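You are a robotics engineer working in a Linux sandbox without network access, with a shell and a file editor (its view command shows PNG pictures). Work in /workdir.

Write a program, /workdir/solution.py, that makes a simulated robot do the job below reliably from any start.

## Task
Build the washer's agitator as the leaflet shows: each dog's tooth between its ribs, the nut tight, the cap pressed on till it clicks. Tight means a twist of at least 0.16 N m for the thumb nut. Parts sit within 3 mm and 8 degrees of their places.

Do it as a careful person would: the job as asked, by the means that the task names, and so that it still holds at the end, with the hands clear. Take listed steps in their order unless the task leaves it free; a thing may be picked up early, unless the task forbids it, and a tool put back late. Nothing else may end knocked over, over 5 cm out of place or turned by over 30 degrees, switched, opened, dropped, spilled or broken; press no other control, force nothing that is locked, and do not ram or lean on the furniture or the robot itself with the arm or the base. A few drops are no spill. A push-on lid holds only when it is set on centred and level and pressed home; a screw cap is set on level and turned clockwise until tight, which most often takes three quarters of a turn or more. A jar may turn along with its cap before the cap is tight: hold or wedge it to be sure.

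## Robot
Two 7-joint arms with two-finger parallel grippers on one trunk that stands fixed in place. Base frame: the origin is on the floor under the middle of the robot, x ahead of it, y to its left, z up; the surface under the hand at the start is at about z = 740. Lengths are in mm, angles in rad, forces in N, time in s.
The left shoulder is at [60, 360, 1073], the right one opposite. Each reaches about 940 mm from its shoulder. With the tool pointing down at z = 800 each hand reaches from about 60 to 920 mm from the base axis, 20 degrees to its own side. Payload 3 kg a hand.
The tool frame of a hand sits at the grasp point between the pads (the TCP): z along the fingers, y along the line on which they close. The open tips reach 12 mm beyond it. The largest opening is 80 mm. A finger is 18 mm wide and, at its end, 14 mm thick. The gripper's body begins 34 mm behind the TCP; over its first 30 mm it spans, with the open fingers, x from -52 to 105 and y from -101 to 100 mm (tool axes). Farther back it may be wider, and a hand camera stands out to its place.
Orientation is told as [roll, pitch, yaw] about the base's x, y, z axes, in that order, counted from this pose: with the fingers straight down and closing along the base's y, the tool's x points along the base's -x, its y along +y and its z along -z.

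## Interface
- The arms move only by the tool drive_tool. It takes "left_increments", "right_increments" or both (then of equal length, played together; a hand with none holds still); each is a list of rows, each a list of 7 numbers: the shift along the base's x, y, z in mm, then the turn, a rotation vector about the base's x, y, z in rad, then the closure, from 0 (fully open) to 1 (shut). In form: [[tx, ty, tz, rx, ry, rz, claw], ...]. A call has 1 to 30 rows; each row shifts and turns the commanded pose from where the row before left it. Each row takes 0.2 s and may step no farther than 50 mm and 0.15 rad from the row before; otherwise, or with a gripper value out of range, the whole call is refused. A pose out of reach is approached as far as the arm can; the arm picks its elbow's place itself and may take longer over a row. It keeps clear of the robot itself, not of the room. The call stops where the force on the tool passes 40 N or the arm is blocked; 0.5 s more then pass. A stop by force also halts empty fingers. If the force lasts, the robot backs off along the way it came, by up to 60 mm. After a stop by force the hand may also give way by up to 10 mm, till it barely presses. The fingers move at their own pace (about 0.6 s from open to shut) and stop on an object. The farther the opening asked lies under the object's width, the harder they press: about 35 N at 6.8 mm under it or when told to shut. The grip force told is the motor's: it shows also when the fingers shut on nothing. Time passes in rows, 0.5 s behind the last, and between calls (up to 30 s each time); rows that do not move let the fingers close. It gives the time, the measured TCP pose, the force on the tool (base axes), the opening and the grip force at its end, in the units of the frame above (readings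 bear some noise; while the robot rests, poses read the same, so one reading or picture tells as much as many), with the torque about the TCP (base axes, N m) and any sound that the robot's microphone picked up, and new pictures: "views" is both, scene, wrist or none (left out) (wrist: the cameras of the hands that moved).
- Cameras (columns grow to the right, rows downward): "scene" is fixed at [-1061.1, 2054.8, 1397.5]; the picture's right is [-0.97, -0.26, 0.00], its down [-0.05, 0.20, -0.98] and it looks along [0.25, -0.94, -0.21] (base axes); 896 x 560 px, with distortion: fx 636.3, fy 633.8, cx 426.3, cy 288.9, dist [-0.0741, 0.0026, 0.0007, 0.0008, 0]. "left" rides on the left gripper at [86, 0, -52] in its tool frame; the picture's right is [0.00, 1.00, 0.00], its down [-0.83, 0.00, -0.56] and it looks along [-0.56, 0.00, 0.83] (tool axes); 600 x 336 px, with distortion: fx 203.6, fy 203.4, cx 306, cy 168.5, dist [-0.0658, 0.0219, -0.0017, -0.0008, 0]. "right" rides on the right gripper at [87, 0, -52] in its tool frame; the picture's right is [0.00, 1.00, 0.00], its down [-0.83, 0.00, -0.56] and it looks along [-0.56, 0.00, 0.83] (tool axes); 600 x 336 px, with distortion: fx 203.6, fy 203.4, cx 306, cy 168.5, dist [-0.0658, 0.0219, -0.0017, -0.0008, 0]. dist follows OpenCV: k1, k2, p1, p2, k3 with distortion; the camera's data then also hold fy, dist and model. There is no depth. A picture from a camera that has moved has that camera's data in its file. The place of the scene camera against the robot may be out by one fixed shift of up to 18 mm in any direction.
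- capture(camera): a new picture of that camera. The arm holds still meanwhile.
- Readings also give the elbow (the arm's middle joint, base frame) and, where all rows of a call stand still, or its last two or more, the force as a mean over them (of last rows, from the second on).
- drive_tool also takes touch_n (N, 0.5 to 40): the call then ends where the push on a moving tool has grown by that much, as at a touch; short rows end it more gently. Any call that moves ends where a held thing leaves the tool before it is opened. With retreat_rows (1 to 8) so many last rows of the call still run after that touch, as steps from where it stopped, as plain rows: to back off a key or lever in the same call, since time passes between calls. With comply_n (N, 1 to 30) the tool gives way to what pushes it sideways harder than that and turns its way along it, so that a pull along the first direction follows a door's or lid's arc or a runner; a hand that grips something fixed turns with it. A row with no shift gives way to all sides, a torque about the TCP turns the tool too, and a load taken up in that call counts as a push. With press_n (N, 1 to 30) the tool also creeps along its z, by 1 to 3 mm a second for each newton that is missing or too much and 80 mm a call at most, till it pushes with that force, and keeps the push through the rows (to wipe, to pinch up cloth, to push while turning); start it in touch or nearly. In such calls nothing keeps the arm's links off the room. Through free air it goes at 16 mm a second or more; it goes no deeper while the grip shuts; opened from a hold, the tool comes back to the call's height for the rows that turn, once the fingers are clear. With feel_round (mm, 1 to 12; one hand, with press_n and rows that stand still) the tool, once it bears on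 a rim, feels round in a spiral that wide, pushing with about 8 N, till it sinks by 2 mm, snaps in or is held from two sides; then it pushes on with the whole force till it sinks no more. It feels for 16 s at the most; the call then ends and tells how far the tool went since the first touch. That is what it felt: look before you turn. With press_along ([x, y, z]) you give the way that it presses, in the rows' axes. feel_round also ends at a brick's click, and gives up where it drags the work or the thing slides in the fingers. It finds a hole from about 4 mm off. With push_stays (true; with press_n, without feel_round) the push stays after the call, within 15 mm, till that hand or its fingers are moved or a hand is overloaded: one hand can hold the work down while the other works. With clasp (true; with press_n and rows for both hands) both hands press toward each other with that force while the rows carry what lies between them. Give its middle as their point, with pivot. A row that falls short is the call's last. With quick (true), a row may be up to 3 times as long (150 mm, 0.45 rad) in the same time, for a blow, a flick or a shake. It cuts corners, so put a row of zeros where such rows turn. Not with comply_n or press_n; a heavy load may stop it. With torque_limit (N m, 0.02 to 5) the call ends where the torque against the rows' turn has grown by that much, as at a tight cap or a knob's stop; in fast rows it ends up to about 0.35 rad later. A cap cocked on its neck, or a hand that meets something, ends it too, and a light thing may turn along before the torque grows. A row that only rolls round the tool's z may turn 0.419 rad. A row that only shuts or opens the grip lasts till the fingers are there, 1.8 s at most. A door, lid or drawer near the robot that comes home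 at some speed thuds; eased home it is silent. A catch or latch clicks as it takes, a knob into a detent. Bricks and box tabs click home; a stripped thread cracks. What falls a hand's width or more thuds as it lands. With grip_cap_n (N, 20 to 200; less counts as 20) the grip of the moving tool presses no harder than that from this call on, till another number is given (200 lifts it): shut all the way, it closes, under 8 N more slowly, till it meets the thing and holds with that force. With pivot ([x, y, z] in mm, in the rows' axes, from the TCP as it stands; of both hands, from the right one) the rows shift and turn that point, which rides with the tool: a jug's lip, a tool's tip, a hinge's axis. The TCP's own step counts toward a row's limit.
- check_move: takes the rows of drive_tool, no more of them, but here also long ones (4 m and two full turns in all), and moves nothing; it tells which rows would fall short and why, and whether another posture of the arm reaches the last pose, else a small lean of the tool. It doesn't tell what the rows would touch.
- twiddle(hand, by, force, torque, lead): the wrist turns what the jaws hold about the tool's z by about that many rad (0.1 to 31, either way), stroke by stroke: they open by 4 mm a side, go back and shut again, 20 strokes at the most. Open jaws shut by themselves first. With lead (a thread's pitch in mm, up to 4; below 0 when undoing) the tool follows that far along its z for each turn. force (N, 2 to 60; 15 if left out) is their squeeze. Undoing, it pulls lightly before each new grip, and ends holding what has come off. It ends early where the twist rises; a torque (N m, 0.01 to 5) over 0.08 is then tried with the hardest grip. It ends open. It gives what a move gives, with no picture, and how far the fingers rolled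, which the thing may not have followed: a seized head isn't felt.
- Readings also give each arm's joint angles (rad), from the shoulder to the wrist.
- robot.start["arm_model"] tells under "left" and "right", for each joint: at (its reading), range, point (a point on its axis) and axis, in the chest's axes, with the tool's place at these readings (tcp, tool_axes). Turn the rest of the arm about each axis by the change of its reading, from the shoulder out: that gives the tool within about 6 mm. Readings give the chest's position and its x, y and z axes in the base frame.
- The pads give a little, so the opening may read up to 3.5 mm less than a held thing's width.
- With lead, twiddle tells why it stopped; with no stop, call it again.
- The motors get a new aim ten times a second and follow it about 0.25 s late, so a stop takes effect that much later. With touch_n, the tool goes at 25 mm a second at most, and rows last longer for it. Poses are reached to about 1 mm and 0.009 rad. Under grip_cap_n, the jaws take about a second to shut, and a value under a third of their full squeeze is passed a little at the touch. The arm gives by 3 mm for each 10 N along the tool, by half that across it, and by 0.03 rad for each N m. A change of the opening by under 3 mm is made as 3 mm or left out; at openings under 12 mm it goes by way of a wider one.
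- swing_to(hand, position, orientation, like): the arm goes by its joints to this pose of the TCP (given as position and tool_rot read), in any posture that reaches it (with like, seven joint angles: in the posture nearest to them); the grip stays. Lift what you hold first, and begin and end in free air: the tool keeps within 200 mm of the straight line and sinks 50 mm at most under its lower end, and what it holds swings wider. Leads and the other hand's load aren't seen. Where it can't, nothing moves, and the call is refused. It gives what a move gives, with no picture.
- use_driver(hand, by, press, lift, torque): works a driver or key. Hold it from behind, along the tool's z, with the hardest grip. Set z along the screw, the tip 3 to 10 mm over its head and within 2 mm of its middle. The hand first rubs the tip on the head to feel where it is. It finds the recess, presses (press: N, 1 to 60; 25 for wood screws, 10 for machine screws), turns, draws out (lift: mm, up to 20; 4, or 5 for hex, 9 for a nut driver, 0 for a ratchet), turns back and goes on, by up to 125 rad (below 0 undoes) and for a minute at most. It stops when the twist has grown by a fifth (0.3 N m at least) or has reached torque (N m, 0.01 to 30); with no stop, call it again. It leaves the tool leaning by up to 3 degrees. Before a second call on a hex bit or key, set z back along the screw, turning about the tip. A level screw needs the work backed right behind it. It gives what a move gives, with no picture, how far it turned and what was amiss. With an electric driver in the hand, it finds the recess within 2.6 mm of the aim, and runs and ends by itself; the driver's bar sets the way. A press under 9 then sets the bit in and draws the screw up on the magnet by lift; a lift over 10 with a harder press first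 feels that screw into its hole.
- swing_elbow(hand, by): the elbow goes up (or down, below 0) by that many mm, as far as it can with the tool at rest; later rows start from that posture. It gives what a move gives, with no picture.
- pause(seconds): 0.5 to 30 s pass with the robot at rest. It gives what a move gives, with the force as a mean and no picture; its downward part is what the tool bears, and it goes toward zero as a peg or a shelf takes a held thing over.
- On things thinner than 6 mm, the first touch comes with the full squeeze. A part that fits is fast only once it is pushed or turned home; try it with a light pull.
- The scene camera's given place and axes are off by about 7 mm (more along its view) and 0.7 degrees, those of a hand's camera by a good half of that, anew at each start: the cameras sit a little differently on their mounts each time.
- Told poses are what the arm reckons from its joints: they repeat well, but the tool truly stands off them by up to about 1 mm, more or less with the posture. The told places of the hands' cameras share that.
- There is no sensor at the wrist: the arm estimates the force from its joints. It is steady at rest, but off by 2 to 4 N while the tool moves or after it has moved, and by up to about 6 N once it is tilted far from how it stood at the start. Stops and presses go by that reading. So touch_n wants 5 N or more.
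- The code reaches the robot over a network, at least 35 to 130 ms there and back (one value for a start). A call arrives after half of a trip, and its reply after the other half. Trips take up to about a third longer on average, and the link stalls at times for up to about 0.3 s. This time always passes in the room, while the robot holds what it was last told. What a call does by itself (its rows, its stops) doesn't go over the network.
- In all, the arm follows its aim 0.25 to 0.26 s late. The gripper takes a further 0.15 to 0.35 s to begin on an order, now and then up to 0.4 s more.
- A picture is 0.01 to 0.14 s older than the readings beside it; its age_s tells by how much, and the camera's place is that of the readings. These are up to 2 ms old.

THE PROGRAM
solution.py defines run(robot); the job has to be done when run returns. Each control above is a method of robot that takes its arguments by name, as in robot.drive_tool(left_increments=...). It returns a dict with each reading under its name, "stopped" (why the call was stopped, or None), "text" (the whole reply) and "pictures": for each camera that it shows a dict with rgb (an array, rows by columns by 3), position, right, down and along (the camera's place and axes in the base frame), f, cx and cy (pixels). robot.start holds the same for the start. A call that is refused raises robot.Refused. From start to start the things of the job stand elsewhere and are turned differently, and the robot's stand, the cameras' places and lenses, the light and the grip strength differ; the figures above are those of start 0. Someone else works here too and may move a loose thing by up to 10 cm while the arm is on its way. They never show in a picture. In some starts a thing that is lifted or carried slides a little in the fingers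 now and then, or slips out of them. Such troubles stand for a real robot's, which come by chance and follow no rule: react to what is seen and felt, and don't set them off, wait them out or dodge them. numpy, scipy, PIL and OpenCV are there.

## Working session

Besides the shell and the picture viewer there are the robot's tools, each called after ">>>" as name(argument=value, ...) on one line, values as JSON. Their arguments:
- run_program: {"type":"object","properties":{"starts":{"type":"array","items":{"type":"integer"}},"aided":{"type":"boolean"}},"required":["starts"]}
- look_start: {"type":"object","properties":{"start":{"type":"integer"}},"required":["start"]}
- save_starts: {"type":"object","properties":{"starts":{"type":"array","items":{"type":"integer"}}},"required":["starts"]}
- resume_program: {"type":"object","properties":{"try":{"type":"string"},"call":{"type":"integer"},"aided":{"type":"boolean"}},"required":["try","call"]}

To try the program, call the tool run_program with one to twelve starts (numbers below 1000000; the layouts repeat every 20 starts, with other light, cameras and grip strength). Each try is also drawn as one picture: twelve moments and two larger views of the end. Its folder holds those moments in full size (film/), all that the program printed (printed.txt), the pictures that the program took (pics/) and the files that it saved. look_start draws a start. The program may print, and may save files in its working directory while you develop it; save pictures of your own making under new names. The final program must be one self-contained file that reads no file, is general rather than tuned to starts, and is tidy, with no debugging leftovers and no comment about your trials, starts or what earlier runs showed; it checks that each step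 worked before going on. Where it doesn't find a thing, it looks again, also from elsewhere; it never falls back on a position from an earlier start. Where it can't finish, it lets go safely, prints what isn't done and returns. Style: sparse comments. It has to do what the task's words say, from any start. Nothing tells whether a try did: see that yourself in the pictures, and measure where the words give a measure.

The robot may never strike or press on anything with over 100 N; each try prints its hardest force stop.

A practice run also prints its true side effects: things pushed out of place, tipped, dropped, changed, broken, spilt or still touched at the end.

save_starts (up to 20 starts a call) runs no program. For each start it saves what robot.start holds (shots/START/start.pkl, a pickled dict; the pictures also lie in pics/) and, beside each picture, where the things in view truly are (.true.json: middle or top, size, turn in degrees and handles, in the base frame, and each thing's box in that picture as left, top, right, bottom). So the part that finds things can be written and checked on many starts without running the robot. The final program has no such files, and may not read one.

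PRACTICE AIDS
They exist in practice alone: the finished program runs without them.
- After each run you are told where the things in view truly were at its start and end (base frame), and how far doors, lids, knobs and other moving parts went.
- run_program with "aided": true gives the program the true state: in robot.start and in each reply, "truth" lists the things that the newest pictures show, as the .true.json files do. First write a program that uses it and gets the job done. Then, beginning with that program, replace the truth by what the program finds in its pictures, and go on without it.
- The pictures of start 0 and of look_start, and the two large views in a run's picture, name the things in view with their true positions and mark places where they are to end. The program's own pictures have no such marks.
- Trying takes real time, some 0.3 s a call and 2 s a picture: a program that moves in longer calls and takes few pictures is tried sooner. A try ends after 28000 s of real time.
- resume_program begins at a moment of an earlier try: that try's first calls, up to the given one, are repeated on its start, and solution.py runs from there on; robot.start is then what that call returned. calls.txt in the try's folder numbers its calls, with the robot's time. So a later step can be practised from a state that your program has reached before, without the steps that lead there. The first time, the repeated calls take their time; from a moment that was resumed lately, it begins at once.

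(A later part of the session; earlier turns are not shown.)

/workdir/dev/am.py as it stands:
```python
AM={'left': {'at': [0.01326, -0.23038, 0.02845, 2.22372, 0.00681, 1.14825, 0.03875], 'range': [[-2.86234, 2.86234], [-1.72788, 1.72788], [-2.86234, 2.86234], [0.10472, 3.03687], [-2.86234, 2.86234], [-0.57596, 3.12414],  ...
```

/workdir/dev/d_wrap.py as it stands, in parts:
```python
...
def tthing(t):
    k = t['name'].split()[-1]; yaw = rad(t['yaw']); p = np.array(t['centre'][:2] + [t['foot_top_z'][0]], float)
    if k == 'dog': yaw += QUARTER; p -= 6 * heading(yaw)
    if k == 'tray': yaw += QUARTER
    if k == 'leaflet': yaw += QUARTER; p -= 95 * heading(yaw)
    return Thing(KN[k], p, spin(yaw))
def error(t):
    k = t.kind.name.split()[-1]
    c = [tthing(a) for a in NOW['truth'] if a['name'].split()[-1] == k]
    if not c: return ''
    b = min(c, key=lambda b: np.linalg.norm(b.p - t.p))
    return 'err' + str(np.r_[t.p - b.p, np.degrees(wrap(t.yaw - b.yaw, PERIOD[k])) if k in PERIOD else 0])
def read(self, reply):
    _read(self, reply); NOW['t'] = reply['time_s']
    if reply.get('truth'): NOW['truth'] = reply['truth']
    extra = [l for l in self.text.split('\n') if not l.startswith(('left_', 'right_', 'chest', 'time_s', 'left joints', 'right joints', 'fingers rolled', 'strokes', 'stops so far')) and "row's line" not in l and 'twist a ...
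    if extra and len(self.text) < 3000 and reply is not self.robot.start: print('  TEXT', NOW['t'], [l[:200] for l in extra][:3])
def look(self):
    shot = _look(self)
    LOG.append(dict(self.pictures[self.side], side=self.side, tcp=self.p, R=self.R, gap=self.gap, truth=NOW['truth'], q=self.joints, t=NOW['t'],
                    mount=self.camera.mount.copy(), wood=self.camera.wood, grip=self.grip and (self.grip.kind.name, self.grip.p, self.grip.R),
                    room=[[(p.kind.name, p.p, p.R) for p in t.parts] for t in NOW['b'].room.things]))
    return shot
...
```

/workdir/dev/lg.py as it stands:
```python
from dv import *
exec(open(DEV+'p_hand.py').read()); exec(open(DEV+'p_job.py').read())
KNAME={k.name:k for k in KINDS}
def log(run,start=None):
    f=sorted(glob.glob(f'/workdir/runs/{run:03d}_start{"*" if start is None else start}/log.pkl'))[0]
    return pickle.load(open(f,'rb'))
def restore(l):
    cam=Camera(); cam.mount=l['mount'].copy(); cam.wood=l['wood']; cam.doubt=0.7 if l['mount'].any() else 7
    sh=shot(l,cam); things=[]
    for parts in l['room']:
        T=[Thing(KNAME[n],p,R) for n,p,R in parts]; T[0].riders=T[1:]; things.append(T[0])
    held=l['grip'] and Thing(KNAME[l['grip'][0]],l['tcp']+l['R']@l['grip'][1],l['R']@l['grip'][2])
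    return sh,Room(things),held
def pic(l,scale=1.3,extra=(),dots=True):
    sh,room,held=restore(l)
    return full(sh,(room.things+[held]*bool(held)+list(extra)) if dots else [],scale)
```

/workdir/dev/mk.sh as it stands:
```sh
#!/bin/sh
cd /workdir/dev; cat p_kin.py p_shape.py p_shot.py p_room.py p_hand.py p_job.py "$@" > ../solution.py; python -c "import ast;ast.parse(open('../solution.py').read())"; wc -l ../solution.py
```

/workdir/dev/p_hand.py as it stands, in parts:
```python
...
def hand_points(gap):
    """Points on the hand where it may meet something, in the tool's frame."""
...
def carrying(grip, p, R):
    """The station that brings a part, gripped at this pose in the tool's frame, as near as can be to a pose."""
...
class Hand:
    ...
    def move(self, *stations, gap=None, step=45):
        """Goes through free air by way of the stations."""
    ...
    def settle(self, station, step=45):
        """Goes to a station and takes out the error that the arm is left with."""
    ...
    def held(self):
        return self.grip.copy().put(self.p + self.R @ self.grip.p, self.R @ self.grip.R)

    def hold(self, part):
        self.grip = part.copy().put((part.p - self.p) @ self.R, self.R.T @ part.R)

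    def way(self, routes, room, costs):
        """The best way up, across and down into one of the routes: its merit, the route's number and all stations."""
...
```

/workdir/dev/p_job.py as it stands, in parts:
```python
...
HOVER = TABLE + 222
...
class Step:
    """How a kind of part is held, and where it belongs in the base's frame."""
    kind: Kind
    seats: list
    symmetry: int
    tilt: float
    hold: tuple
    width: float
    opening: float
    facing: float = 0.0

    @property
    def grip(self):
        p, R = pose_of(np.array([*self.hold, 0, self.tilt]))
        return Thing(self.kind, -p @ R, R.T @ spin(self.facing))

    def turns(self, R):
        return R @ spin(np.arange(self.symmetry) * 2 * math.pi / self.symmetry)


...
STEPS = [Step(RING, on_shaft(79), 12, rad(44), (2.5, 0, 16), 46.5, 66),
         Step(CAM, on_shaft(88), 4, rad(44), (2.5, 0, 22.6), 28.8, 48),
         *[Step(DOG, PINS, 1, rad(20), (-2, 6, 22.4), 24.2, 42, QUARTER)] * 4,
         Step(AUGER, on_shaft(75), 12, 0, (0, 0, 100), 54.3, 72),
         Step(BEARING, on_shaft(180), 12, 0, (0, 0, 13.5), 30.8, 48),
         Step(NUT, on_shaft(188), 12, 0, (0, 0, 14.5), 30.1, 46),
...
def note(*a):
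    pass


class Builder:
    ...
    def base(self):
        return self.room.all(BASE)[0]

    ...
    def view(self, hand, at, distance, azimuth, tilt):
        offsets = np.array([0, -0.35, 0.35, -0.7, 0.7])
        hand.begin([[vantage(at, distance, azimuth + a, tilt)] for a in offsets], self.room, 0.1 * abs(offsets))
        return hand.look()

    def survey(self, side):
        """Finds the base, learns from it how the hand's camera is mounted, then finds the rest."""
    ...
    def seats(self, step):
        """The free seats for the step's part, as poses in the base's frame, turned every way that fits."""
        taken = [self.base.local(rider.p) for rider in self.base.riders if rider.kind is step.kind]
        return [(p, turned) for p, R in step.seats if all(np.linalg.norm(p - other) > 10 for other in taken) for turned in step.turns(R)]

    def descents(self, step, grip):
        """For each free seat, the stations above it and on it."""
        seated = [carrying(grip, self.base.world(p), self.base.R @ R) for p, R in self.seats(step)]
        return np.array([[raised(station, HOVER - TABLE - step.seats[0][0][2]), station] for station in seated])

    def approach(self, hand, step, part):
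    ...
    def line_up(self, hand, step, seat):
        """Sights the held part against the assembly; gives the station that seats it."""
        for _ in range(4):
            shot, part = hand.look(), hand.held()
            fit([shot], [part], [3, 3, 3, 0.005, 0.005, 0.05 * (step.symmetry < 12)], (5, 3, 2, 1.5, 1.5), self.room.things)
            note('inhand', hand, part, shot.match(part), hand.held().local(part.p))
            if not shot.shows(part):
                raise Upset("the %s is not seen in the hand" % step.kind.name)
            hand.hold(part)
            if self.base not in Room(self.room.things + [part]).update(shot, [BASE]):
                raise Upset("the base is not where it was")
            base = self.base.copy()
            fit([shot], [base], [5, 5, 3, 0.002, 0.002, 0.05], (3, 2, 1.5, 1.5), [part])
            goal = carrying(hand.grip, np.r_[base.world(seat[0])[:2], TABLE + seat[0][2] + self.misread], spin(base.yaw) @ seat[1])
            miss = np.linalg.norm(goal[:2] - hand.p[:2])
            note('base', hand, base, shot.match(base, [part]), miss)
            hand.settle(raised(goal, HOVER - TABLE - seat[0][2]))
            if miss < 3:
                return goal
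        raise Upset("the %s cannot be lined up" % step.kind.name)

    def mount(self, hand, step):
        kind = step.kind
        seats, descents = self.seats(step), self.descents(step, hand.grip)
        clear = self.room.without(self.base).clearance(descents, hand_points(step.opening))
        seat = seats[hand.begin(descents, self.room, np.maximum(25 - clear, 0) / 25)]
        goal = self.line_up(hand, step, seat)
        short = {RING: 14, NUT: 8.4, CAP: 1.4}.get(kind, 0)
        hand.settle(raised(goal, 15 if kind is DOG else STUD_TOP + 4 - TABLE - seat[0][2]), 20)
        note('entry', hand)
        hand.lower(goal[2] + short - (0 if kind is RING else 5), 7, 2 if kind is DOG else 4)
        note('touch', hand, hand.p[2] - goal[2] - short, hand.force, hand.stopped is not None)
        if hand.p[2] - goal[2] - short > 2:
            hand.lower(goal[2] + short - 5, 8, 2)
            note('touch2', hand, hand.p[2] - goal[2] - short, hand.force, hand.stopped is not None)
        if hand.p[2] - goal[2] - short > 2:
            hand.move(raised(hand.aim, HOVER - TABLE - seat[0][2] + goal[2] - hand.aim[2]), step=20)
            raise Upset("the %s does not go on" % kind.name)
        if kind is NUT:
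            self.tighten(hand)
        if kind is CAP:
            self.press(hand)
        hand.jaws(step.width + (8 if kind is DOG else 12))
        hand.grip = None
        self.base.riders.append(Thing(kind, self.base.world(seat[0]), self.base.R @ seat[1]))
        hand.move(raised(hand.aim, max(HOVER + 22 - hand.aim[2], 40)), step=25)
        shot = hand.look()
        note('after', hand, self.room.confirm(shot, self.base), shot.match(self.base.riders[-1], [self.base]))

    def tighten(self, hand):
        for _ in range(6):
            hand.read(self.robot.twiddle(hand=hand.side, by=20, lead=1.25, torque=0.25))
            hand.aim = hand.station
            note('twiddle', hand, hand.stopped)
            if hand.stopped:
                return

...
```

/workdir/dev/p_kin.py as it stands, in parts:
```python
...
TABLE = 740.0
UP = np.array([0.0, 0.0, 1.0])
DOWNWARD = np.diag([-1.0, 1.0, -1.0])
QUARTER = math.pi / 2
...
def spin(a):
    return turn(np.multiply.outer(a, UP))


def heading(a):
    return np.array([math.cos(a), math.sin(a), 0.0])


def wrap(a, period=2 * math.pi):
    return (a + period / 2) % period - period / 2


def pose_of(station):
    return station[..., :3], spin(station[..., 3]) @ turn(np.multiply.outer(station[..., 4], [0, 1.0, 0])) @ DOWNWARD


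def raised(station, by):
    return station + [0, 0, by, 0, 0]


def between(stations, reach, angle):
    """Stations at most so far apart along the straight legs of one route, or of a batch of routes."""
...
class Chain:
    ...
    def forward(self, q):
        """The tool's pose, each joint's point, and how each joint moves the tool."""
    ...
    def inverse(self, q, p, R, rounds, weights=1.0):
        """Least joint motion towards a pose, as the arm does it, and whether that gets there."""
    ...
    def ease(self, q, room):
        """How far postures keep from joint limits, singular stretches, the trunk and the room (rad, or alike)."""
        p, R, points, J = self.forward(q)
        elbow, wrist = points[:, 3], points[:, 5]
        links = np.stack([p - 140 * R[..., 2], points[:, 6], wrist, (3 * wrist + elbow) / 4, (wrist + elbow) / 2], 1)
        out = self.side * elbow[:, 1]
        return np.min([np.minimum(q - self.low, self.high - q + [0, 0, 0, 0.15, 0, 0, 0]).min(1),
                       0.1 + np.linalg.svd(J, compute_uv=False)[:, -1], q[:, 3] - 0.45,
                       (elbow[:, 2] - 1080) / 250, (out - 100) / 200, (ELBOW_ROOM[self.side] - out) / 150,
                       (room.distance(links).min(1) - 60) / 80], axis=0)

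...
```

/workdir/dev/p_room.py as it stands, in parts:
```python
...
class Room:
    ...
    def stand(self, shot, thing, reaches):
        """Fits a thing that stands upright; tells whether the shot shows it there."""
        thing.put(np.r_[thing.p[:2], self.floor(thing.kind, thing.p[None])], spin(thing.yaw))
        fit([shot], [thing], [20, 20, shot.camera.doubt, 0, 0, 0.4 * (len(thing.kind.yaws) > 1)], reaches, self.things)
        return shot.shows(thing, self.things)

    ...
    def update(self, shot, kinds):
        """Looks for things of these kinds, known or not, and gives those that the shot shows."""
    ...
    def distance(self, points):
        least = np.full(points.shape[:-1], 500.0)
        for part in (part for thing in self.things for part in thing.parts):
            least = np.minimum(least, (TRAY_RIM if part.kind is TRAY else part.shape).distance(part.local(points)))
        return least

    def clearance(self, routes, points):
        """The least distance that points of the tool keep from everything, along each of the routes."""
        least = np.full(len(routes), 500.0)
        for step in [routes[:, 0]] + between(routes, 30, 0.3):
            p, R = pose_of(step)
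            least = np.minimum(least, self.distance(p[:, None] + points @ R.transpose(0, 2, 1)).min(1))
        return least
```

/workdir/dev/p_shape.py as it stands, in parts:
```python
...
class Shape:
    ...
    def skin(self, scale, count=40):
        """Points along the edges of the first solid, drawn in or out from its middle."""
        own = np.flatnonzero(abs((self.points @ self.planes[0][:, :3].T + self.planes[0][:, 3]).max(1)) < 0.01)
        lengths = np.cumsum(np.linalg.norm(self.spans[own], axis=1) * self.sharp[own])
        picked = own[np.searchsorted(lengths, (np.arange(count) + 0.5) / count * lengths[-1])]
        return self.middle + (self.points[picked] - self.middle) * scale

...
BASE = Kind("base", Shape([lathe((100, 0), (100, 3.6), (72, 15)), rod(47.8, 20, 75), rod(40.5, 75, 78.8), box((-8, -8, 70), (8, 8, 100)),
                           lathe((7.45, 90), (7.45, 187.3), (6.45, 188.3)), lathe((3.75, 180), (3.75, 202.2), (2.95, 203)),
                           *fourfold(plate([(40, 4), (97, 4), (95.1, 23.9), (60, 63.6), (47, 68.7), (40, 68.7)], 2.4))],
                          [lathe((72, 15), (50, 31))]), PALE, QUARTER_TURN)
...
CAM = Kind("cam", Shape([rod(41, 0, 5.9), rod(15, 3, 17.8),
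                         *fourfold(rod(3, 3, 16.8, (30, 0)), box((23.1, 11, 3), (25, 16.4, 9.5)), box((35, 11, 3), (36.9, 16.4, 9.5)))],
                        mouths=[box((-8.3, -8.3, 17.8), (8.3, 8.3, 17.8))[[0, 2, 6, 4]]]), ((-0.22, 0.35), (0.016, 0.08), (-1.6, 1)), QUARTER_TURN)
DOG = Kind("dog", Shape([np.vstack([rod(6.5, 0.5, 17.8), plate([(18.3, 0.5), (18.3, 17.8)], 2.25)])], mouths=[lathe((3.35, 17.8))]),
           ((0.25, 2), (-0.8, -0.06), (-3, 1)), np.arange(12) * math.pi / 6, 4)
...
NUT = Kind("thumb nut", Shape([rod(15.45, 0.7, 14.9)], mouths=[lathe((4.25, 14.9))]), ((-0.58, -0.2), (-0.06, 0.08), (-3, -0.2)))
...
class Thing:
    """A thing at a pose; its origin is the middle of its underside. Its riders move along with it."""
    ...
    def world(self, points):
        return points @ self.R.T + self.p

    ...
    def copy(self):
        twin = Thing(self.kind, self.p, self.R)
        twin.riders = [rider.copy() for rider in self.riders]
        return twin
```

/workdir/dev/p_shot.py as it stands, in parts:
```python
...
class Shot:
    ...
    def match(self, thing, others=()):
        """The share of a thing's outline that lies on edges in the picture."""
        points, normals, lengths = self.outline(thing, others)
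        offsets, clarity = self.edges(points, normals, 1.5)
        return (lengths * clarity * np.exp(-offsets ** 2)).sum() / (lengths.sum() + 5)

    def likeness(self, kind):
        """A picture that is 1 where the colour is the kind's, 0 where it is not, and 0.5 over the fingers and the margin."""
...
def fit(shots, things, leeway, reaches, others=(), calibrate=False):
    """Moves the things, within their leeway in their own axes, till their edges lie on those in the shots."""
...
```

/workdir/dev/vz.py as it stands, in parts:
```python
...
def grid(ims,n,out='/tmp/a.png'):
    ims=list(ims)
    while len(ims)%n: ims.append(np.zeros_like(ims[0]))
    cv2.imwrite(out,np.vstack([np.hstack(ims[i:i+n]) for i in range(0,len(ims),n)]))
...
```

View /tmp/a.png

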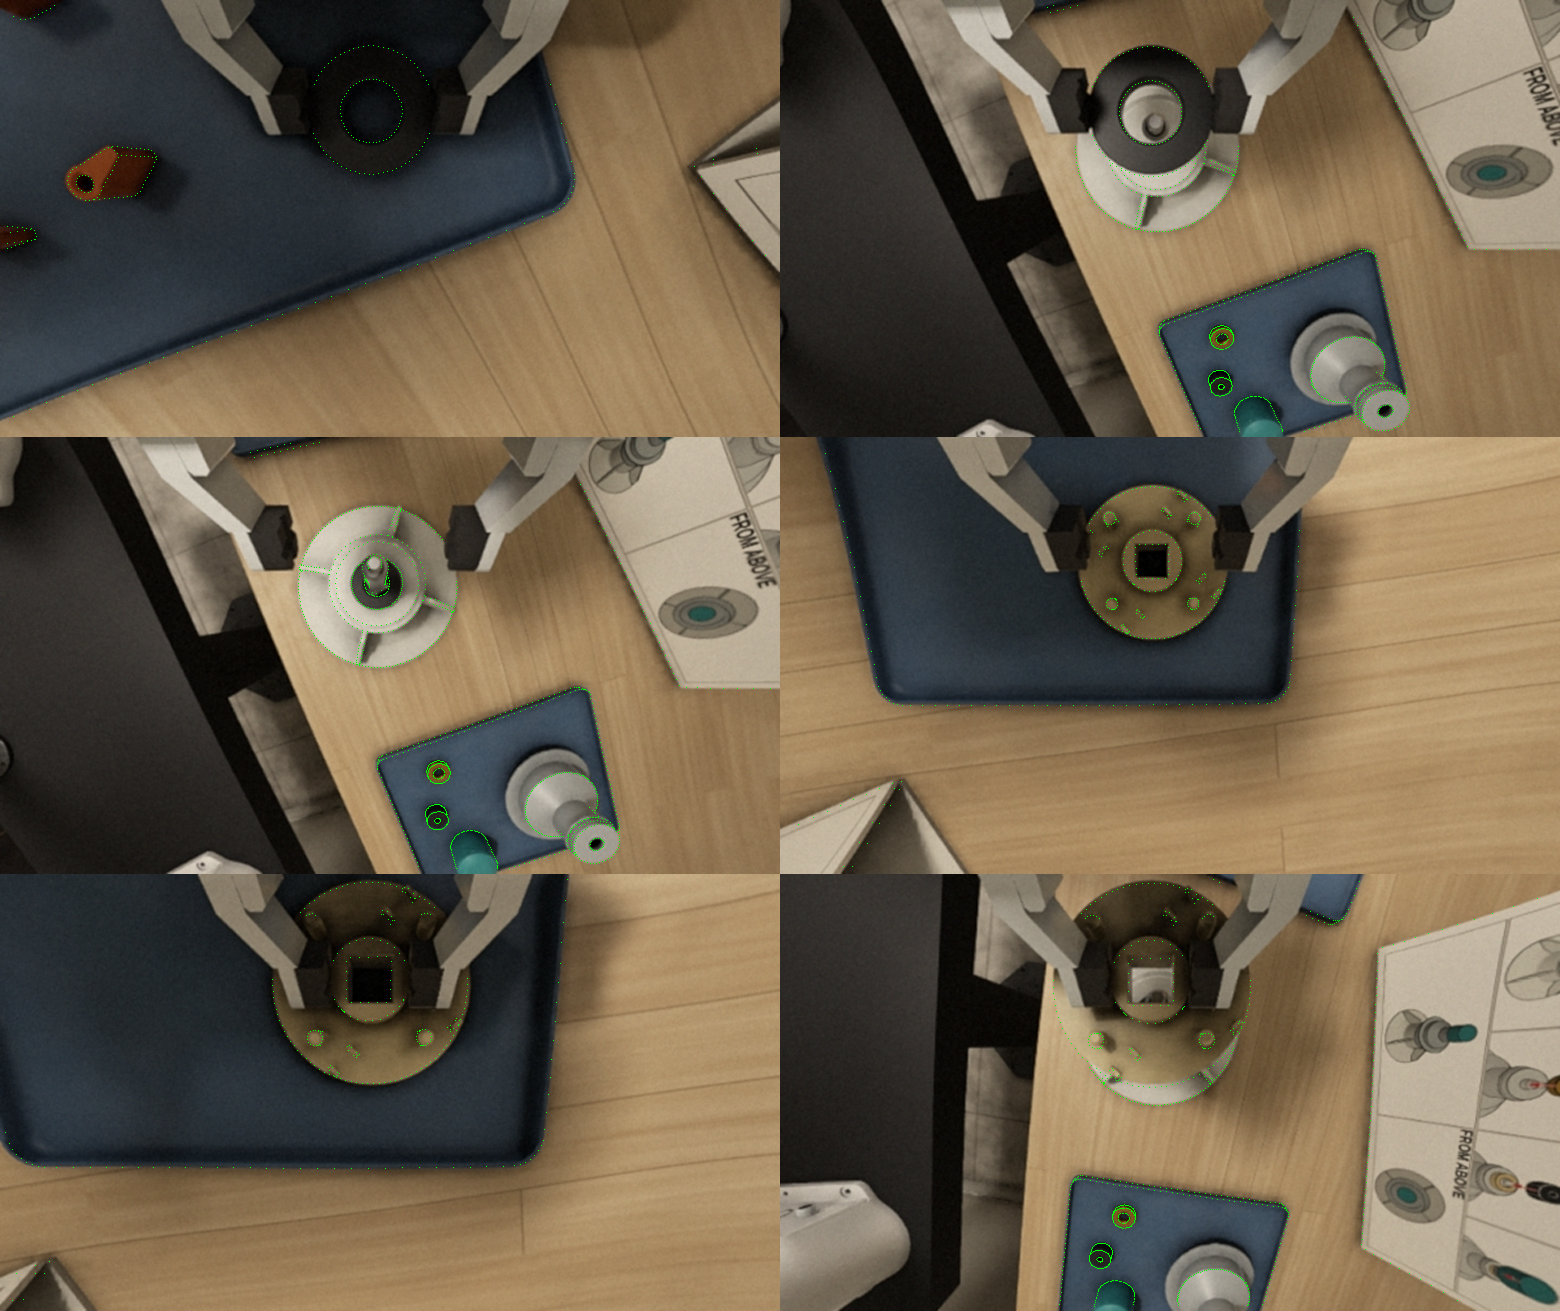

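```bash
cd /workdir/dev; export OMP_NUM_THREADS=1 OPENBLAS_NUM_THREADS=1; tail -12 ../runs/020_start0/calls.txt | cut -c1-400; cat >> lg.py <<'E'
from am import AM
class Fake:
    Refused=KeyError
    def __init__(s,l):
        e=Rotation.from_matrix(l['R']@DOWNWARD).as_euler('xyz')
        s.start={'arm_model':AM,'chest position':[0,0,1073.],'text':'','stopped':None}
        for k in('left','right'): s.start.update({k+'_position':l['tcp'],k+'_tool_rot':e,k+'_finger_gap':l['gap'],k+'_wrist_force':[0,0,0],k+'_joint angles':l['q']})
    def check_move(s,**k): return {'text':'ok'}
def builder(l):
    b=Builder(Fake(l)); sh,b.room,held=restore(l); h=b.hands[l['side']=='right']; h.camera=sh.camera; h.closure=1-l['gap']/80
    if held: h.hold(held); h.closure=1
    return b,h
E
python - <<'E'
from lg import *
L=log(20); b,h=builder(L[22])
d=b.descents(STEPS[1],h.grip); print(d)
print(h.way(d,b.room,np.zeros(4)))
print(b.room.clearance(d[:,:1],hand_points(0)),b.room.clearance(d[:,:1],h.grip.world(np.vstack(h.grip.shape.solids)[::5])))
print(h.chain.ease(h.joints[None],b.room))
E
```

```text
81 125.9 s drive_tool
82 126.7 s drive_tool
83 127.7 s drive_tool
84 128.6 s drive_tool
85 129.6 s drive_tool
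86 130.6 s drive_tool
87 132.2 s drive_tool
88 133.8 s drive_tool
89 134.6 s drive_tool
90 134.8 s check_move
91 138.4 s drive_tool
92 139.1 s drive_tool
[[[448.236  19.905 982.717   0.169   0.765]
  [448.236  19.905 848.717   0.169   0.765]]

 [[444.905  21.091 982.717   1.74    0.765]
  [444.905  21.091 848.717   1.74    0.765]]

 [[443.718  17.76  982.717  -2.973   0.765]
  [443.718  17.76  848.717  -2.973   0.765]]

 [[447.05   16.573 982.717  -1.402   0.765]
  [447.05   16.573 848.717  -1.402   0.765]]]
(np.float64(0.046883571765927765), 1, array([[444.9  ,  21.2  , 983.4  ,   1.742,   0.762],
       [444.905,  21.091, 983.4  ,   1.74 ,   0.765],
       [444.905,  21.091, 982.717,   1.74 ,   0.765],
       [444.905,  21.091, 848.717,   1.74 ,   0.765]]))
[25.655 25.655 25.655 25.655] [23.84 23.84 23.84 23.84]
[0.371]
```

```bash
cd /workdir/dev; export OMP_NUM_THREADS=1 OPENBLAS_NUM_THREADS=1; cat >> lg.py <<'E'
def terms(c,q,room):
    p,R,points,J=c.forward(q); elbow,wrist=points[:,3],points[:,5]
    links=np.stack([p-140*R[...,2],points[:,6],wrist,(3*wrist+elbow)/4,(wrist+elbow)/2],1)
    return dict(q=q[0],lim=np.minimum(q-c.low,c.high-q).min(),sv=np.linalg.svd(J,compute_uv=False)[0,-1].round(2),elbow=elbow[0].round(),links=room.distance(links)[0].round())
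E
python - <<'E'
from lg import *
L=log(20); b,h=builder(L[22])
d=b.descents(STEPS[1],h.grip)
q=h.joints[None]
for s in between(d[1],30,.3):
    q,ok=h.chain.inverse(q,*pose_of(s[None]),4); print(ok,terms(h.chain,q,b.room))
for l in L: print(l['side'],l['q'],l['tcp'])
E
```

```text
[ True] {'q': array([ 0.674, -0.012,  0.019,  2.503,  1.528,  0.468,  1.065]), 'lim': np.float64(0.5343356707436699), 'sv': np.float64(0.27), 'elbow': array([ 120.,  310., 1390.]), 'links': array([114., 108., 192., 267., 352.])}
[ True] {'q': array([0.674, 0.056, 0.019, 2.485, 1.628, 0.468, 0.952]), 'lim': np.float64(0.5516647757197979), 'sv': np.float64(0.27), 'elbow': array([ 137.,  296., 1384.]), 'links': array([129.,  89., 171., 247., 334.])}
[ True] {'q': array([0.672, 0.127, 0.019, 2.464, 1.722, 0.473, 0.843]), 'lim': np.float64(0.5727870348182593), 'sv': np.float64(0.27), 'elbow': array([ 154.,  283., 1376.]), 'links': array([110.,  70., 149., 227., 315.])}
[ True] {'q': array([0.669, 0.199, 0.017, 2.44 , 1.809, 0.484, 0.741]), 'lim': np.float64(0.5970459750767292), 'sv': np.float64(0.28), 'elbow': array([ 172.,  270., 1366.]), 'links': array([ 94.,  64., 127., 207., 295.])}
[ True] {'q': array([0.666, 0.273, 0.014, 2.413, 1.886, 0.499, 0.646]), 'lim': np.float64(0.6240345256289874), 'sv': np.float64(0.29), 'elbow': array([ 189.,  257., 1355.]), 'links': array([ 91.,  64., 104., 185., 274.])}
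left [0.197 0.391 0.208 1.396 0.152 1.908 0.417] [ 562.5  120.  1119.1]
left [0.312 0.372 0.271 1.709 0.218 1.58  0.531] [ 492.7   25.8 1014.2]
left [ 0.414 -0.185  0.368  2.391  0.086  0.927  0.723] [ 391.5   25.9 1025.5]
left [ 0.463 -0.154  0.15   2.368  0.031  0.927 -0.981] [ 450.    84.3 1025.1]
left [ 0.634  0.332  0.302  1.77  -0.435  1.566 -0.51 ] [ 450.2  -17.1 1014.1]
left [ 0.428 -0.19   0.119  2.524  0.902  0.686  1.433] [ 450.3   68.3 1013.9]
left [ 0.48  -0.04   0.34   2.238  0.017  0.939  1.679] [ 412.1  -19.5 1025.8]
right [0.162 0.278 0.145 1.569 0.318 1.772 0.649] [ 559.8 -134.6 1119. ]
right [0.379 0.436 0.286 1.613 0.232 1.587 0.616] [ 484.7   24.4 1017.2]
right [ 0.496 -0.093  0.368  2.285  0.049  0.944  0.836] [ 383.2   24.5 1029.2]
right [ 0.499  0.058  0.401  2.115 -0.03   0.974  1.791] [ 404.7   69.9 1029.1]
right [ 0.436 -0.138  0.22   2.466  0.918  0.634  1.517] [ 441.7  -17.7 1017. ]
right [ 0.62   0.461  0.415  1.588 -0.466  1.669 -0.442] [ 441.8   67.6 1017.4]
right [ 0.337 -0.091  0.363  2.283  0.04   0.946 -0.892] [ 442.6  -34.3 1029.2]
left [ 0.291  0.469 -0.325  1.965  0.803  1.332  0.567] [584.8 255.7 890. ]
left [ 0.276  0.674 -0.291  1.913  0.892  1.244  0.457] [584.8 254.3 794.3]
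left [ 0.26   0.747 -0.269  1.885  0.918  1.203  0.421] [585.4 254.9 760.5]
left [ 0.588  0.031 -0.058  2.367  1.047  0.909  1.   ] [447.9  22.3 977.2]
left [ 0.627  0.016 -0.098  2.367  1.038  0.913  1.021] [449.   23.  984.7]
left [ 0.457  0.218 -0.386  2.332  2.546  0.195  0.588] [586.8 358.3 897.7]
left [ 0.466  0.468 -0.41   2.306  2.709  0.41   0.485] [586.  357.7 802.2]
left [ 0.459  0.569 -0.401  2.276  2.751  0.476  0.471] [586.7 358.6 766.6]
left [ 0.67  -0.08   0.023  2.517  1.422  0.469  1.185] [444.9  21.2 983.4]
```

```bash
cd /workdir/dev; python - <<'E'
s=open('p_kin.py').read()
s=s.replace("np.stack([p - 140 * R[..., 2], points[:, 6], wrist,","np.stack([p - 150 * R[..., 2], p - 220 * R[..., 2], wrist,")
open('p_kin.py','w').write(s)
s=open('p_job.py').read()
s=s.replace('''    opening: float
    facing: float = 0.0
''','''    opening: float
    aside: float = 0.0
    facing: float = 0.0
''')
s=s.replace("28.8, 48)","28.8, 48, 70)").replace("24.2, 42, QUARTER)","24.2, 42, 50, QUARTER)").replace("54.3, 72)","54.3, 72, 70)")
s=s.replace('''        seated = [carrying(grip, self.base.world(p), self.base.R @ R) for p, R in self.seats(step)]
        return np.array([[raised(station, HOVER - TABLE - step.seats[0][0][2]), station] for station in seated])
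''','''        return np.array([step.descent(carrying(grip, self.base.world(p), self.base.R @ R)) for p, R in self.seats(step)])
''')
s=s.replace('''    def turns(self, R):''','''    def descent(self, seated):
        """The stations from which the assembly is sighted, above the seat and on it."""
        above = raised(seated, HOVER - TABLE - self.seats[0][0][2])
        return np.array([above + np.r_[self.aside * heading(seated[3]), 0, 0], above, seated])

    def turns(self, R):''')
s=s.replace('''            miss = np.linalg.norm(goal[:2] - hand.p[:2])
            note('base', hand, base, shot.match(base, [part]), miss)
            hand.settle(raised(goal, HOVER - TABLE - seat[0][2]))
            if miss < 3:
                return goal
''','''            goal[3] = hand.aim[3] + wrap(goal[3] - hand.aim[3])
            sight, above, _ = step.descent(goal)
            miss = np.linalg.norm(sight[:2] - hand.p[:2])
            note('base', hand, base, shot.match(base, [part]), miss)
            hand.move(above if miss < 8 else sight)
            if miss < 8:
                return goal
''')
s=s.replace('''        note('entry', hand)
''','''        note('entry', hand)
        hand.look()
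        if kind is DOG:
            shot, part, cam = hand.look(), hand.held(), next(r for r in self.base.riders if r.kind is CAM)
            fit([shot], [part], [2, 2, 2, 0.005, 0.005, 0.05], (3, 2, 1.5, 1.5), self.room.things)
            hand.hold(part)
            twin = cam.copy()
            fit([shot], [twin], [2, 2, 2, 0.002, 0.002, 0.04], (4, 3, 2, 1.5, 1.5), [part, self.base.copy().without(CAM)])
            new = carrying(hand.grip, np.r_[twin.world(seat[0] - 88 * UP)[:2], TABLE + 94 + self.misread] , spin(twin.yaw) @ seat[1])
            note('low', part, shot.match(part, self.room.things), twin, shot.match(twin, [part]), (new - goal)[:3], math.degrees(wrap(new[3] - goal[3])))
            goal = new
            hand.settle(raised(goal, 14))
''')
s=s.replace('''        if kind is NUT:
            self.tighten(hand)''','''        hand.look()
        if kind is NUT:
            self.tighten(hand)''')
s=s.replace("Thing(kind, self.base.world(seat[0]), self.base.R @ seat[1])","Thing(kind, self.base.world(seat[0]), self.base.R @ (np.eye(3) if kind is CAM else seat[1]))")
open('p_job.py','w').write(s)
s=open('p_shape.py').read()
s+='''
    def without(self, kind):
        self.riders = [r for r in self.riders if r.kind is not kind]
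        return self
'''
open('p_shape.py','w').write(s)
E
./mk.sh d_wrap.py
```

```text
1080 ../solution.py
```

>>> run_program(starts=[0,1,2], aided=true)

```text
start 0: the program ran to its end; ended at 601 s after 319 calls; force stops 0; side effects: none; picture: runs/021_start0/film.png
truly, at the start (base frame, mm): agitator base middle [448.0, 19.0, 841.0], turned 100.0 degrees; thrust ring middle [583.0, 252.0, 748.0], turned -98.0 degrees; ratchet cam middle [589.0, 357.0, 753.0], turned -98.0 degrees; ratchet dog middle [424.0, 367.0, 753.0], turned -88.0 degrees; ratchet dog middle [413.0, 291.0, 753.0], turned -113.0 degrees; ratchet dog middle [493.0, 355.0, 753.0], turned -106.0 degrees; ratchet dog middle [482.0, 284.0, 753.0], turned -78.0 degrees; spiral auger middle [581.0, -317.0, 796.0], turned -89.0 degrees; agitator cap middle [452.0, -387.0, 767.0], turned -89.0 degrees; blue auger tray middle [521.0, -318.0, 746.0], turned -89.0 degrees; blue ratchet tray middle [508.0, 323.0, 746.0], turned -98.0 degrees; agitator leaflet middle [843.0, -16.0, 873.0], turned -75.0 degrees
truly, at the end (base frame, mm): agitator base middle [448.0, 19.0, 841.0], turned 100.0 degrees; ratchet cam middle [448.0, 19.0, 837.0], turned -80.0 degrees; ratchet dog middle [437.0, -9.0, 843.0], turned -123.0 degrees; ratchet dog middle [460.0, 47.0, 843.0], turned 55.0 degrees; ratchet dog middle [476.0, 7.0, 843.0], turned -34.0 degrees; ratchet dog middle [421.0, 31.0, 843.0], turned 148.0 degrees; spiral auger middle [448.0, 20.0, 868.0], turned -79.0 degrees; bronze bearing middle [448.0, 20.0, 924.0], turned -79.0 degrees; thumb nut middle [448.0, 19.0, 936.0], turned -76.0 degrees; agitator cap middle [448.0, 20.0, 935.0], turned -80.0 degrees
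] az-214 g32.2 True 0.49
317 #61 pregrasp r[ 580.2 -318.6  866.7] az90 g72.0 auger err[-0.7 -1.8  0.   0. ]
321 #62 gripped r[ 580.  -318.6  844.4] az90 g54.3 auger err[-0.2 -1.5  1.2  0. ] 0.71 1.20
326 #63 inhand r[ 434.6   90.4 1061.2] az100 g54.3 auger err[ 0.1 -0.7  1.4  0. ] 0.66 [0.4 0.1 0.4]
326 #63 base r[ 434.6   90.4 1061.2] az100 g54.3 base err[ 0.4 -1.1 -0.1  0.3] 0.77 3.90
331 #63 entry r[ 448.9   17.6 1046.8] az100 g54.3
340 #64 touch r[449.   18.  915.3] az100 g54.3 0.33 [0.2 0.2 0.8] True
344 #66 after r[448.1  18.  984.1] az100 g66.2 True 0.65
351 #68 pregrasp r[ 444.2 -245.3  779.7] az90 g48.3 bearing err[ 0.5 -1.5  0.   0. ]
355 #69 gripped r[ 444.6 -245.1  757.5] az90 g31.1 bearing err[-0.9 -2.3  1.7  0. ] 0.71 1.69
360 #70 inhand r[448.3  21.1 974.8] az100 g31.1 bearing err[-0.  -1.   1.4  0. ] 0.64 [ 1.2 -0.1 -0.6]
360 #70 base r[448.3  21.1 974.8] az100 g31.1 base err[ 0.3 -0.8  1.  -0.1] 0.74 3.51
362 #70 entry r[449.1  17.6 960.4] az100 g31.1
365 #71 touch r[448.5  17.8 933.2] az100 g31.1 -0.93 [ 0.1 -0.7 -0.2] True
369 #73 after r[448.6  17.3 983.8] az100 g43.0 True 0.78
378 #75 pregrasp r[ 420.8 -313.1  780.3] az150 g46.0 nut err[ 0.8 -1.   0.   0. ]
381 #76 gripped r[ 420.9 -312.8  758.4] az150 g30.1 nut err[ 1.5 -2.2  2.3  0. ] 0.70 2.32
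386 #77 inhand r[446.9  20.9 975.2] az160 g30.1 nut err[ 0.7 -0.9  1.2  0. ] 0.67 [ 1.2 -0.1 -1. ]
386 #77 base r[446.9  20.9 975.2] az160 g30.1 base err[ 0.3 -1.   1.2  0.4] 0.70 3.56
389 #77 entry r[449.6  18.2 962.5] az160 g30.1
391 #78 touch r[448.9  18.9 950.4] az160 g30.1 -1.36 [ 0.6 -0.4  0.3] True
461 #79 twiddle r[448.2  19.  947. ] az311 g47.4 None
528 #79 twiddle r[447.9  19.1 944.5] az311 g47.4 None
556 #79 twiddle r[448.2  19.  944.2] az390 g46.7 the twist at the wrist rose to the torque asked for
559 #80 after r[448.2  18.5 984. ] az390 g42.6 True 0.64
573 #82 pregrasp r[ 451.  -388.5  798.4] az390 g75.7 cap err[-0.9 -1.   0.   0. ]
577 #83 gripped r[ 451.4 -388.5  776.1] az390 g55.9 cap err[-1.  -0.5  2.1  0. ] 0.74 2.13
582 #84 inhand r[447.2  19.  993.6] az400 g55.9 cap err[ 0.4 -0.3  2.1  0. ] 0.77 [ 0.5 -0.6 -0.5]
582 #84 base r[447.2  19.  993.6] az400 g55.9 base err[ 0.1 -0.7  0.8  0.1] 0.78 1.32
587 #84 entry r[447.9  18.3 979.1] az400 g55.9
591 #85 touch r[447.8  18.6 945.4] az400 g55.9 -0.64 [1.5 0.1 2.2] True
  TEXT 593.5 ['heard: snap']
594 #86 press r[448.5  18.6 944.2] az400 g55.9 [ 0.3 -0.9  0.3] True
596 #87 after r[448.5  17.8 984.4] az400 g67.9 True 0.81
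cpu 29

start 1: the program ran to its end; ended at 15 s after 11 calls; force stops 0; side effects: none; picture: runs/021_start1/film.png
truly, at the start (base frame, mm): agitator base middle [524.0, -48.0, 841.0], turned 71.0 degrees; thrust ring middle [605.0, 204.0, 748.0], turned -81.0 degrees; ratchet cam middle [579.0, 306.0, 753.0], turned -81.0 degrees; ratchet dog middle [419.0, 267.0, 753.0], turned -71.0 degrees; ratchet dog middle [431.0, 190.0, 753.0], turned -96.0 degrees; ratchet dog middle [489.0, 276.0, 753.0], turned -89.0 degrees; ratchet dog middle [499.0, 204.0, 753.0], turned -61.0 degrees; spiral auger middle [576.0, -386.0, 796.0], turned -90.0 degrees; bronze bearing middle [441.0, -310.0, 748.0], turned -90.0 degrees; thumb nut middle [416.0, -377.0, 751.0], turned -90.0 degrees; agitator cap middle [445.0, -453.0, 767.0], turned -90.0 degrees; blue auger tray middle [516.0, -385.0, 746.0], turned -90.0 degrees; blue ratchet tray middle [512.0, 250.0, 746.0], turned -81.0 degrees; agitator leaflet middle [819.0, -43.0, 873.0], turned -96.0 degrees
truly, at the end (base frame, mm): agitator base middle [524.0, -48.0, 841.0], turned 71.0 degrees; thrust ring middle [605.0, 204.0, 748.0], turned -81.0 degrees; ratchet cam middle [579.0, 306.0, 753.0], turned -81.0 degrees; ratchet dog middle [419.0, 267.0, 753.0], turned -71.0 degrees; ratchet dog middle [431.0, 190.0, 753.0], turned -96.0 degrees; ratchet dog middle [489.0, 276.0, 753.0], turned -89.0 degrees; ratchet dog middle [499.0, 204.0, 753.0], turned -61.0 degrees; spiral auger middle [576.0, -386.0, 796.0], turned -90.0 degrees; bronze bearing middle [441.0, -310.0, 748.0], turned -90.0 degrees; thumb nut middle [416.0, -377.0, 751.0], turned -90.0 degrees; agitator cap middle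 [445.0, -453.0, 767.0], turned -90.0 degrees; agitator leaflet middle [819.0, -43.0, 873.0], turned -96.0 degrees
Traceback (most recent call last):
  File "solution.py", line 1077, in run
    try: _run(robot)
         ~~~~^^^^^^^
  File "solution.py", line 1028, in run
    Builder(robot).build()
    ~~~~~~~~~~~~~~~~~~~~^^
  File "solution.py", line 1003, in build
    self.survey(side)
    ~~~~~~~~~~~^^^^^^
  File "solution.py", line 828, in survey
    raise Upset("the base is not found")
<run_path>.Upset: the base is not found
cpu 5

start 2: the program ran to its end; ended at 312 s after 216 calls; force stops 0; side effects: agit dog is still touched; picture: runs/021_start2/film.png
truly, at the start (base frame, mm): agitator base middle [517.0, 76.0, 841.0], turned 72.0 degrees; thrust ring middle [579.0, 362.0, 748.0], turned -93.0 degrees; ratchet cam middle [574.0, 467.0, 753.0], turned -93.0 degrees; ratchet dog middle [410.0, 462.0, 753.0], turned -83.0 degrees; ratchet dog middle [405.0, 384.0, 753.0], turned -108.0 degrees; ratchet dog middle [480.0, 456.0, 753.0], turned -101.0 degrees; ratchet dog middle [475.0, 384.0, 753.0], turned -73.0 degrees; spiral auger middle [575.0, -230.0, 796.0], turned -84.0 degrees; bronze bearing middle [432.0, -171.0, 748.0], turned -84.0 degrees; thumb nut middle [415.0, -240.0, 751.0], turned -84.0 degrees; agitator cap middle [453.0, -312.0, 767.0], turned -84.0 degrees; blue ratchet tray middle [497.0, 426.0, 746.0], turned -93.0 degrees; blue auger tray middle [515.0, -237.0, 746.0], turned -84.0 degrees; agitator leaflet middle [831.0, 142.0, 873.0], turned -81.0 degrees
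truly, at the end (base frame, mm): agitator base middle [517.0, 76.0, 841.0], turned 72.0 degrees; ratchet cam middle [517.0, 76.0, 837.0], turned -110.0 degrees; ratchet dog middle [534.0, 52.0, 843.0], turned -62.0 degrees; ratchet dog middle [406.0, 384.0, 753.0], turned -108.0 degrees; ratchet dog middle [493.0, 59.0, 843.0], turned -152.0 degrees; ratchet dog middle [543.0, 95.0, 968.0], turned 26.0 degrees; spiral auger middle [575.0, -230.0, 796.0], turned -84.0 degrees; bronze bearing middle [432.0, -171.0, 748.0], turned -84.0 degrees; thumb nut middle [415.0, -240.0, 751.0], turned -84.0 degrees; agitator cap middle [453.0, -312.0, 767.0], turned -84.0 degrees; agitator leaflet middle [831.0, 142.0, 873.0], turned -81.0 degrees; blue auger tray middle [515.0, -237.0, 746.0], turned -84.0 degrees; blue ratchet tray middle [497.0, 426.0, 746.0], turned -93.0 degrees
l[495.8  58.6 873.2] az-153 g24.2
221 #41 low dog err[ 1.8 -1.5  0.7 -2.4] 0.62 cam err[ 0.5 -0.3  1.3 -0.5] 0.72 [-0.8  1.9 -0.6] -0.41
224 #41 touch l[494.6  59.9 857.2] az-153 g24.2 0.02 [ 0.1 -0.3  0.9] True
229 #43 after l[494.7  60.4 983.4] az-153 g32.4 True 0.61
241 #45 pregrasp l[476.  386.1 788.2] az-74 g42.2 dog err[ 1.5  0.3  0.  -1.2]
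246 #46 gripped l[475.7 386.1 766.1] az-74 g24.2 dog err[ 1.3  0.2  0.  -2.2] 0.81 0.04
251 #47 inhand l[582.7 115.8 983.8] az28 g24.2 dog err[-0.4  0.1  2.7 -1.8] 0.69 [-0.6 -0.2  2. ]
251 #47 base l[582.7 115.8 983.8] az28 g24.2 base err[ 0.1  0.7 -0.3  0.2] 0.80 1.31
258 #47 entry l[538.9  93.6 869.8] az26 g24.2
259 #49 low dog err[-0.9  0.8  3.  -1.7] 0.60 cam err[ 0.1  0.7  1.2 -0.4] 0.66 [ 1.4 -1.8 -0.2] -2.83
265 #49 touch l[540.2  92.9 866.3] az24 g24.2 12.43 [ 0.6 -0.1  1.1] True
266 #49 touch2 l[540.3  93.  866.3] az24 g24.2 12.43 [ 0.5 -0.3  1.5] True
268 #49 UPSET the dog does not go on
270 #50 inhand l[584.  115.9 981.8] az26 g24.2 dog err[ 0.1  0.3  3.1 -0.6] 0.71 [-1.  -0.4  0.1]
270 #50 base l[584.  115.9 981.8] az26 g24.2 base err[ 0.4  0.8 -0.3  0.2] 0.79 0.41
277 #50 entry l[539.5  95.2 868.7] az26 g24.2
279 #52 low dog err[-1.   1.1  3.  -1.1] 0.61 cam err[0.3 0.7 1.4 0.1] 0.68 [ 1.3 -2.1 -0.1] -2.89
281 #52 touch l[540.7  92.7 866.5] az23 g24.2 12.86 [0.1 0.1 2.1] True
282 #52 touch2 l[540.8  92.8 866.4] az23 g24.2 12.76 [-0.5  0.4  1.9] True
284 #52 UPSET the dog does not go on
287 #53 inhand l[585.3 115.8 980.8] az26 g24.2 dog err[-0.8  0.2  2.7  0.1] 0.70 [-0.9 -0.  -0.5]
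287 #53 base l[585.3 115.8 980.8] az26 g24.2 base err[ 0.3  0.8 -0.5  0.1] 0.78 0.78
290 #53 entry l[539.1  94.5 869.1] az25 g24.2
292 #55 low dog err[-1.5  0.4  3.5 -1.3] 0.62 cam err[ 0.5  0.6  1.1 -0.6] 0.66 [ 1.4 -2.  -0.3] -2.09
294 #55 touch l[540.8  92.5 866.8] az23 g24.2 13.04 [0.4 0.2 1.8] True
296 #55 touch2 l[540.8  92.6 866.7] az23 g24.2 12.94 [-0.3  1.2  2.5] True
298 #55 UPSET the dog does not go on
300 #56 inhand l[584.6 115.9 980.7] az26 g24.2 dog err[-0.7  0.2  2.9 -0.7] 0.69 [-0.6  0.1 -0. ]
300 #56 base l[584.6 115.9 980.7] az26 g24.2 base err[ 0.2  0.8 -0.3  0.2] 0.78 0.61
304 #56 entry l[539.1  94.6 868. ] az26 g24.2
305 #58 low dog err[-1.2  0.8  4.  -1.4] 0.61 cam err[ 0.2  0.8  1.1 -0.4] 0.67 [ 0.6 -1.8 -0.7] -2.84
309 #58 touch l[540.   92.8 866.2] az23 g24.2 13.11 [0.6 1.  1.9] True
310 #58 touch2 l[540.   92.8 866.1] az23 g24.2 13.01 [0.7 1.  0.7] True
312 #58 UPSET the dog does not go on
cpu 24
```

```bash
cd /workdir/dev; export OMP_NUM_THREADS=1 OPENBLAS_NUM_THREADS=1; grep -E "low|touch" ../runs/021_start0/printed.txt ../runs/021_start2/printed.txt | cut -d: -f2 | head -32; python - <<'E'
from lg import *
L=log(21,1); M=log(21,2)
ims=[pic(L[0]),pic(L[1])]
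def crop(l,dots=True):
    return pic(l,3,dots=dots)[100:100+437*1,560:560+780]
def crop(l,dots=True): return pic(l,2.2,dots=dots)[60:60+437,290:290+780]
ims+=[crop(M[47]),crop(M[49]),crop(M[49],False),crop(M[41])]
grid(ims,2)
sh,room,_=restore(L[0]); t=[a for a in L[0]['truth'] if a['name'].endswith('base')][0]; b=tthing(t)
print(room.stand(sh,b,(8,5,3,3,2,1.5,1.5)),sh.match(b),error(b,L[0]['truth']),sh.read(sh.likeness(BASE),b.world(b.shape.skin(.8))).mean())
E
```

```text
113 #18 touch l[449.5  22.6 850.4] az70 g46.2 1.02 [-1.6  0.4 -0.3] False
152 #25 touch l[448.2  17.7 851.1] az-80 g28.8 -0.02 [ 0.4 -1.4  1. ] True
180 #33 low dog err[-0.1  0.3  0.1 -0.5] 0.65 cam err[0.4 0.8 1.4 0. ] 0.72 [-0.2 -0.3  0.6] -0.19
186 #33 touch l[437.8  -6.8 856.2] az-126 g24.2 -1.06 [ 1.1 -0.7  0.9] True
214 #41 low dog err[ 1.4  0.3  0.8 -1.3] 0.65 cam err[ 0.7  0.3  1.7 -0.1] 0.65 [ 0.2 -0.4 -0. ] 0.37
220 #41 touch l[475.3   8.2 856.7] az-35 g24.2 -1.70 [ 0.3 -0.7  0.2] True
251 #49 low dog err[ 0.4  1.4  1.3 -0. ] 0.73 cam err[0.3 1.1 1.6 0.1] 0.61 [ 0.4  0.  -0.9] -1.10
254 #49 touch l[459.6  45.1 856.9] az53 g24.2 -0.18 [0.  0.2 0.8] True
288 #57 low dog err[ 0.1  0.8  0.9 -1.7] 0.82 cam err[ 0.2  0.5  1.6 -0. ] 0.54 [-0.5 -0.  -0.1] -0.04
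294 #57 touch l[422.6  29.2 856.4] az-214 g24.2 -0.29 [ 1.1 -0.8  2.5] True
340 #64 touch r[449.   18.  915.3] az100 g54.3 0.33 [0.2 0.2 0.8] True
365 #71 touch r[448.5  17.8 933.2] az100 g31.1 -0.93 [ 0.1 -0.7 -0.2] True
391 #78 touch r[448.9  18.9 950.4] az160 g30.1 -1.36 [ 0.6 -0.4  0.3] True
591 #85 touch r[447.8  18.6 945.4] az400 g55.9 -0.64 [1.5 0.1 2.2] True
112 #18 touch l[518.8  79.6 848.6] az72 g46.8 0.14 [ 2.1 -0.1  0.4] False
153 #25 touch l[516.1  73.9 851.5] az-113 g28.8 0.15 [-1.7  0.2  1.5] True
186 #33 low dog err[ 1.7 -0.  -0.  -2. ] 0.71 cam err[ 1.2 -0.1  1.1  0.2] 0.74 [-0.1 -0.6 -0.4] -0.51
192 #33 touch l[534.6  54.3 856.1] az-62 g24.2 -0.81 [0.2 0.5 1.5] True
221 #41 low dog err[ 1.8 -1.5  0.7 -2.4] 0.62 cam err[ 0.5 -0.3  1.3 -0.5] 0.72 [-0.8  1.9 -0.6] -0.41
224 #41 touch l[494.6  59.9 857.2] az-153 g24.2 0.02 [ 0.1 -0.3  0.9] True
259 #49 low dog err[-0.9  0.8  3.  -1.7] 0.60 cam err[ 0.1  0.7  1.2 -0.4] 0.66 [ 1.4 -1.8 -0.2] -2.83
265 #49 touch l[540.2  92.9 866.3] az24 g24.2 12.43 [ 0.6 -0.1  1.1] True
266 #49 touch2 l[540.3  93.  866.3] az24 g24.2 12.43 [ 0.5 -0.3  1.5] True
279 #52 low dog err[-1.   1.1  3.  -1.1] 0.61 cam err[0.3 0.7 1.4 0.1] 0.68 [ 1.3 -2.1 -0.1] -2.89
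281 #52 touch l[540.7  92.7 866.5] az23 g24.2 12.86 [0.1 0.1 2.1] True
282 #52 touch2 l[540.8  92.8 866.4] az23 g24.2 12.76 [-0.5  0.4  1.9] True
292 #55 low dog err[-1.5  0.4  3.5 -1.3] 0.62 cam err[ 0.5  0.6  1.1 -0.6] 0.66 [ 1.4 -2.  -0.3] -2.09
294 #55 touch l[540.8  92.5 866.8] az23 g24.2 13.04 [0.4 0.2 1.8] True
296 #55 touch2 l[540.8  92.6 866.7] az23 g24.2 12.94 [-0.3  1.2  2.5] True
305 #58 low dog err[-1.2  0.8  4.  -1.4] 0.61 cam err[ 0.2  0.8  1.1 -0.4] 0.67 [ 0.6 -1.8 -0.7] -2.84
309 #58 touch l[540.   92.8 866.2] az23 g24.2 13.11 [0.6 1.  1.9] True
310 #58 touch2 l[540.   92.8 866.1] az23 g24.2 13.01 [0.7 1.  0.7] True
True 0.6201151315679624 [-8.109 -3.229  5.143 -0.32 ] 1.0
```

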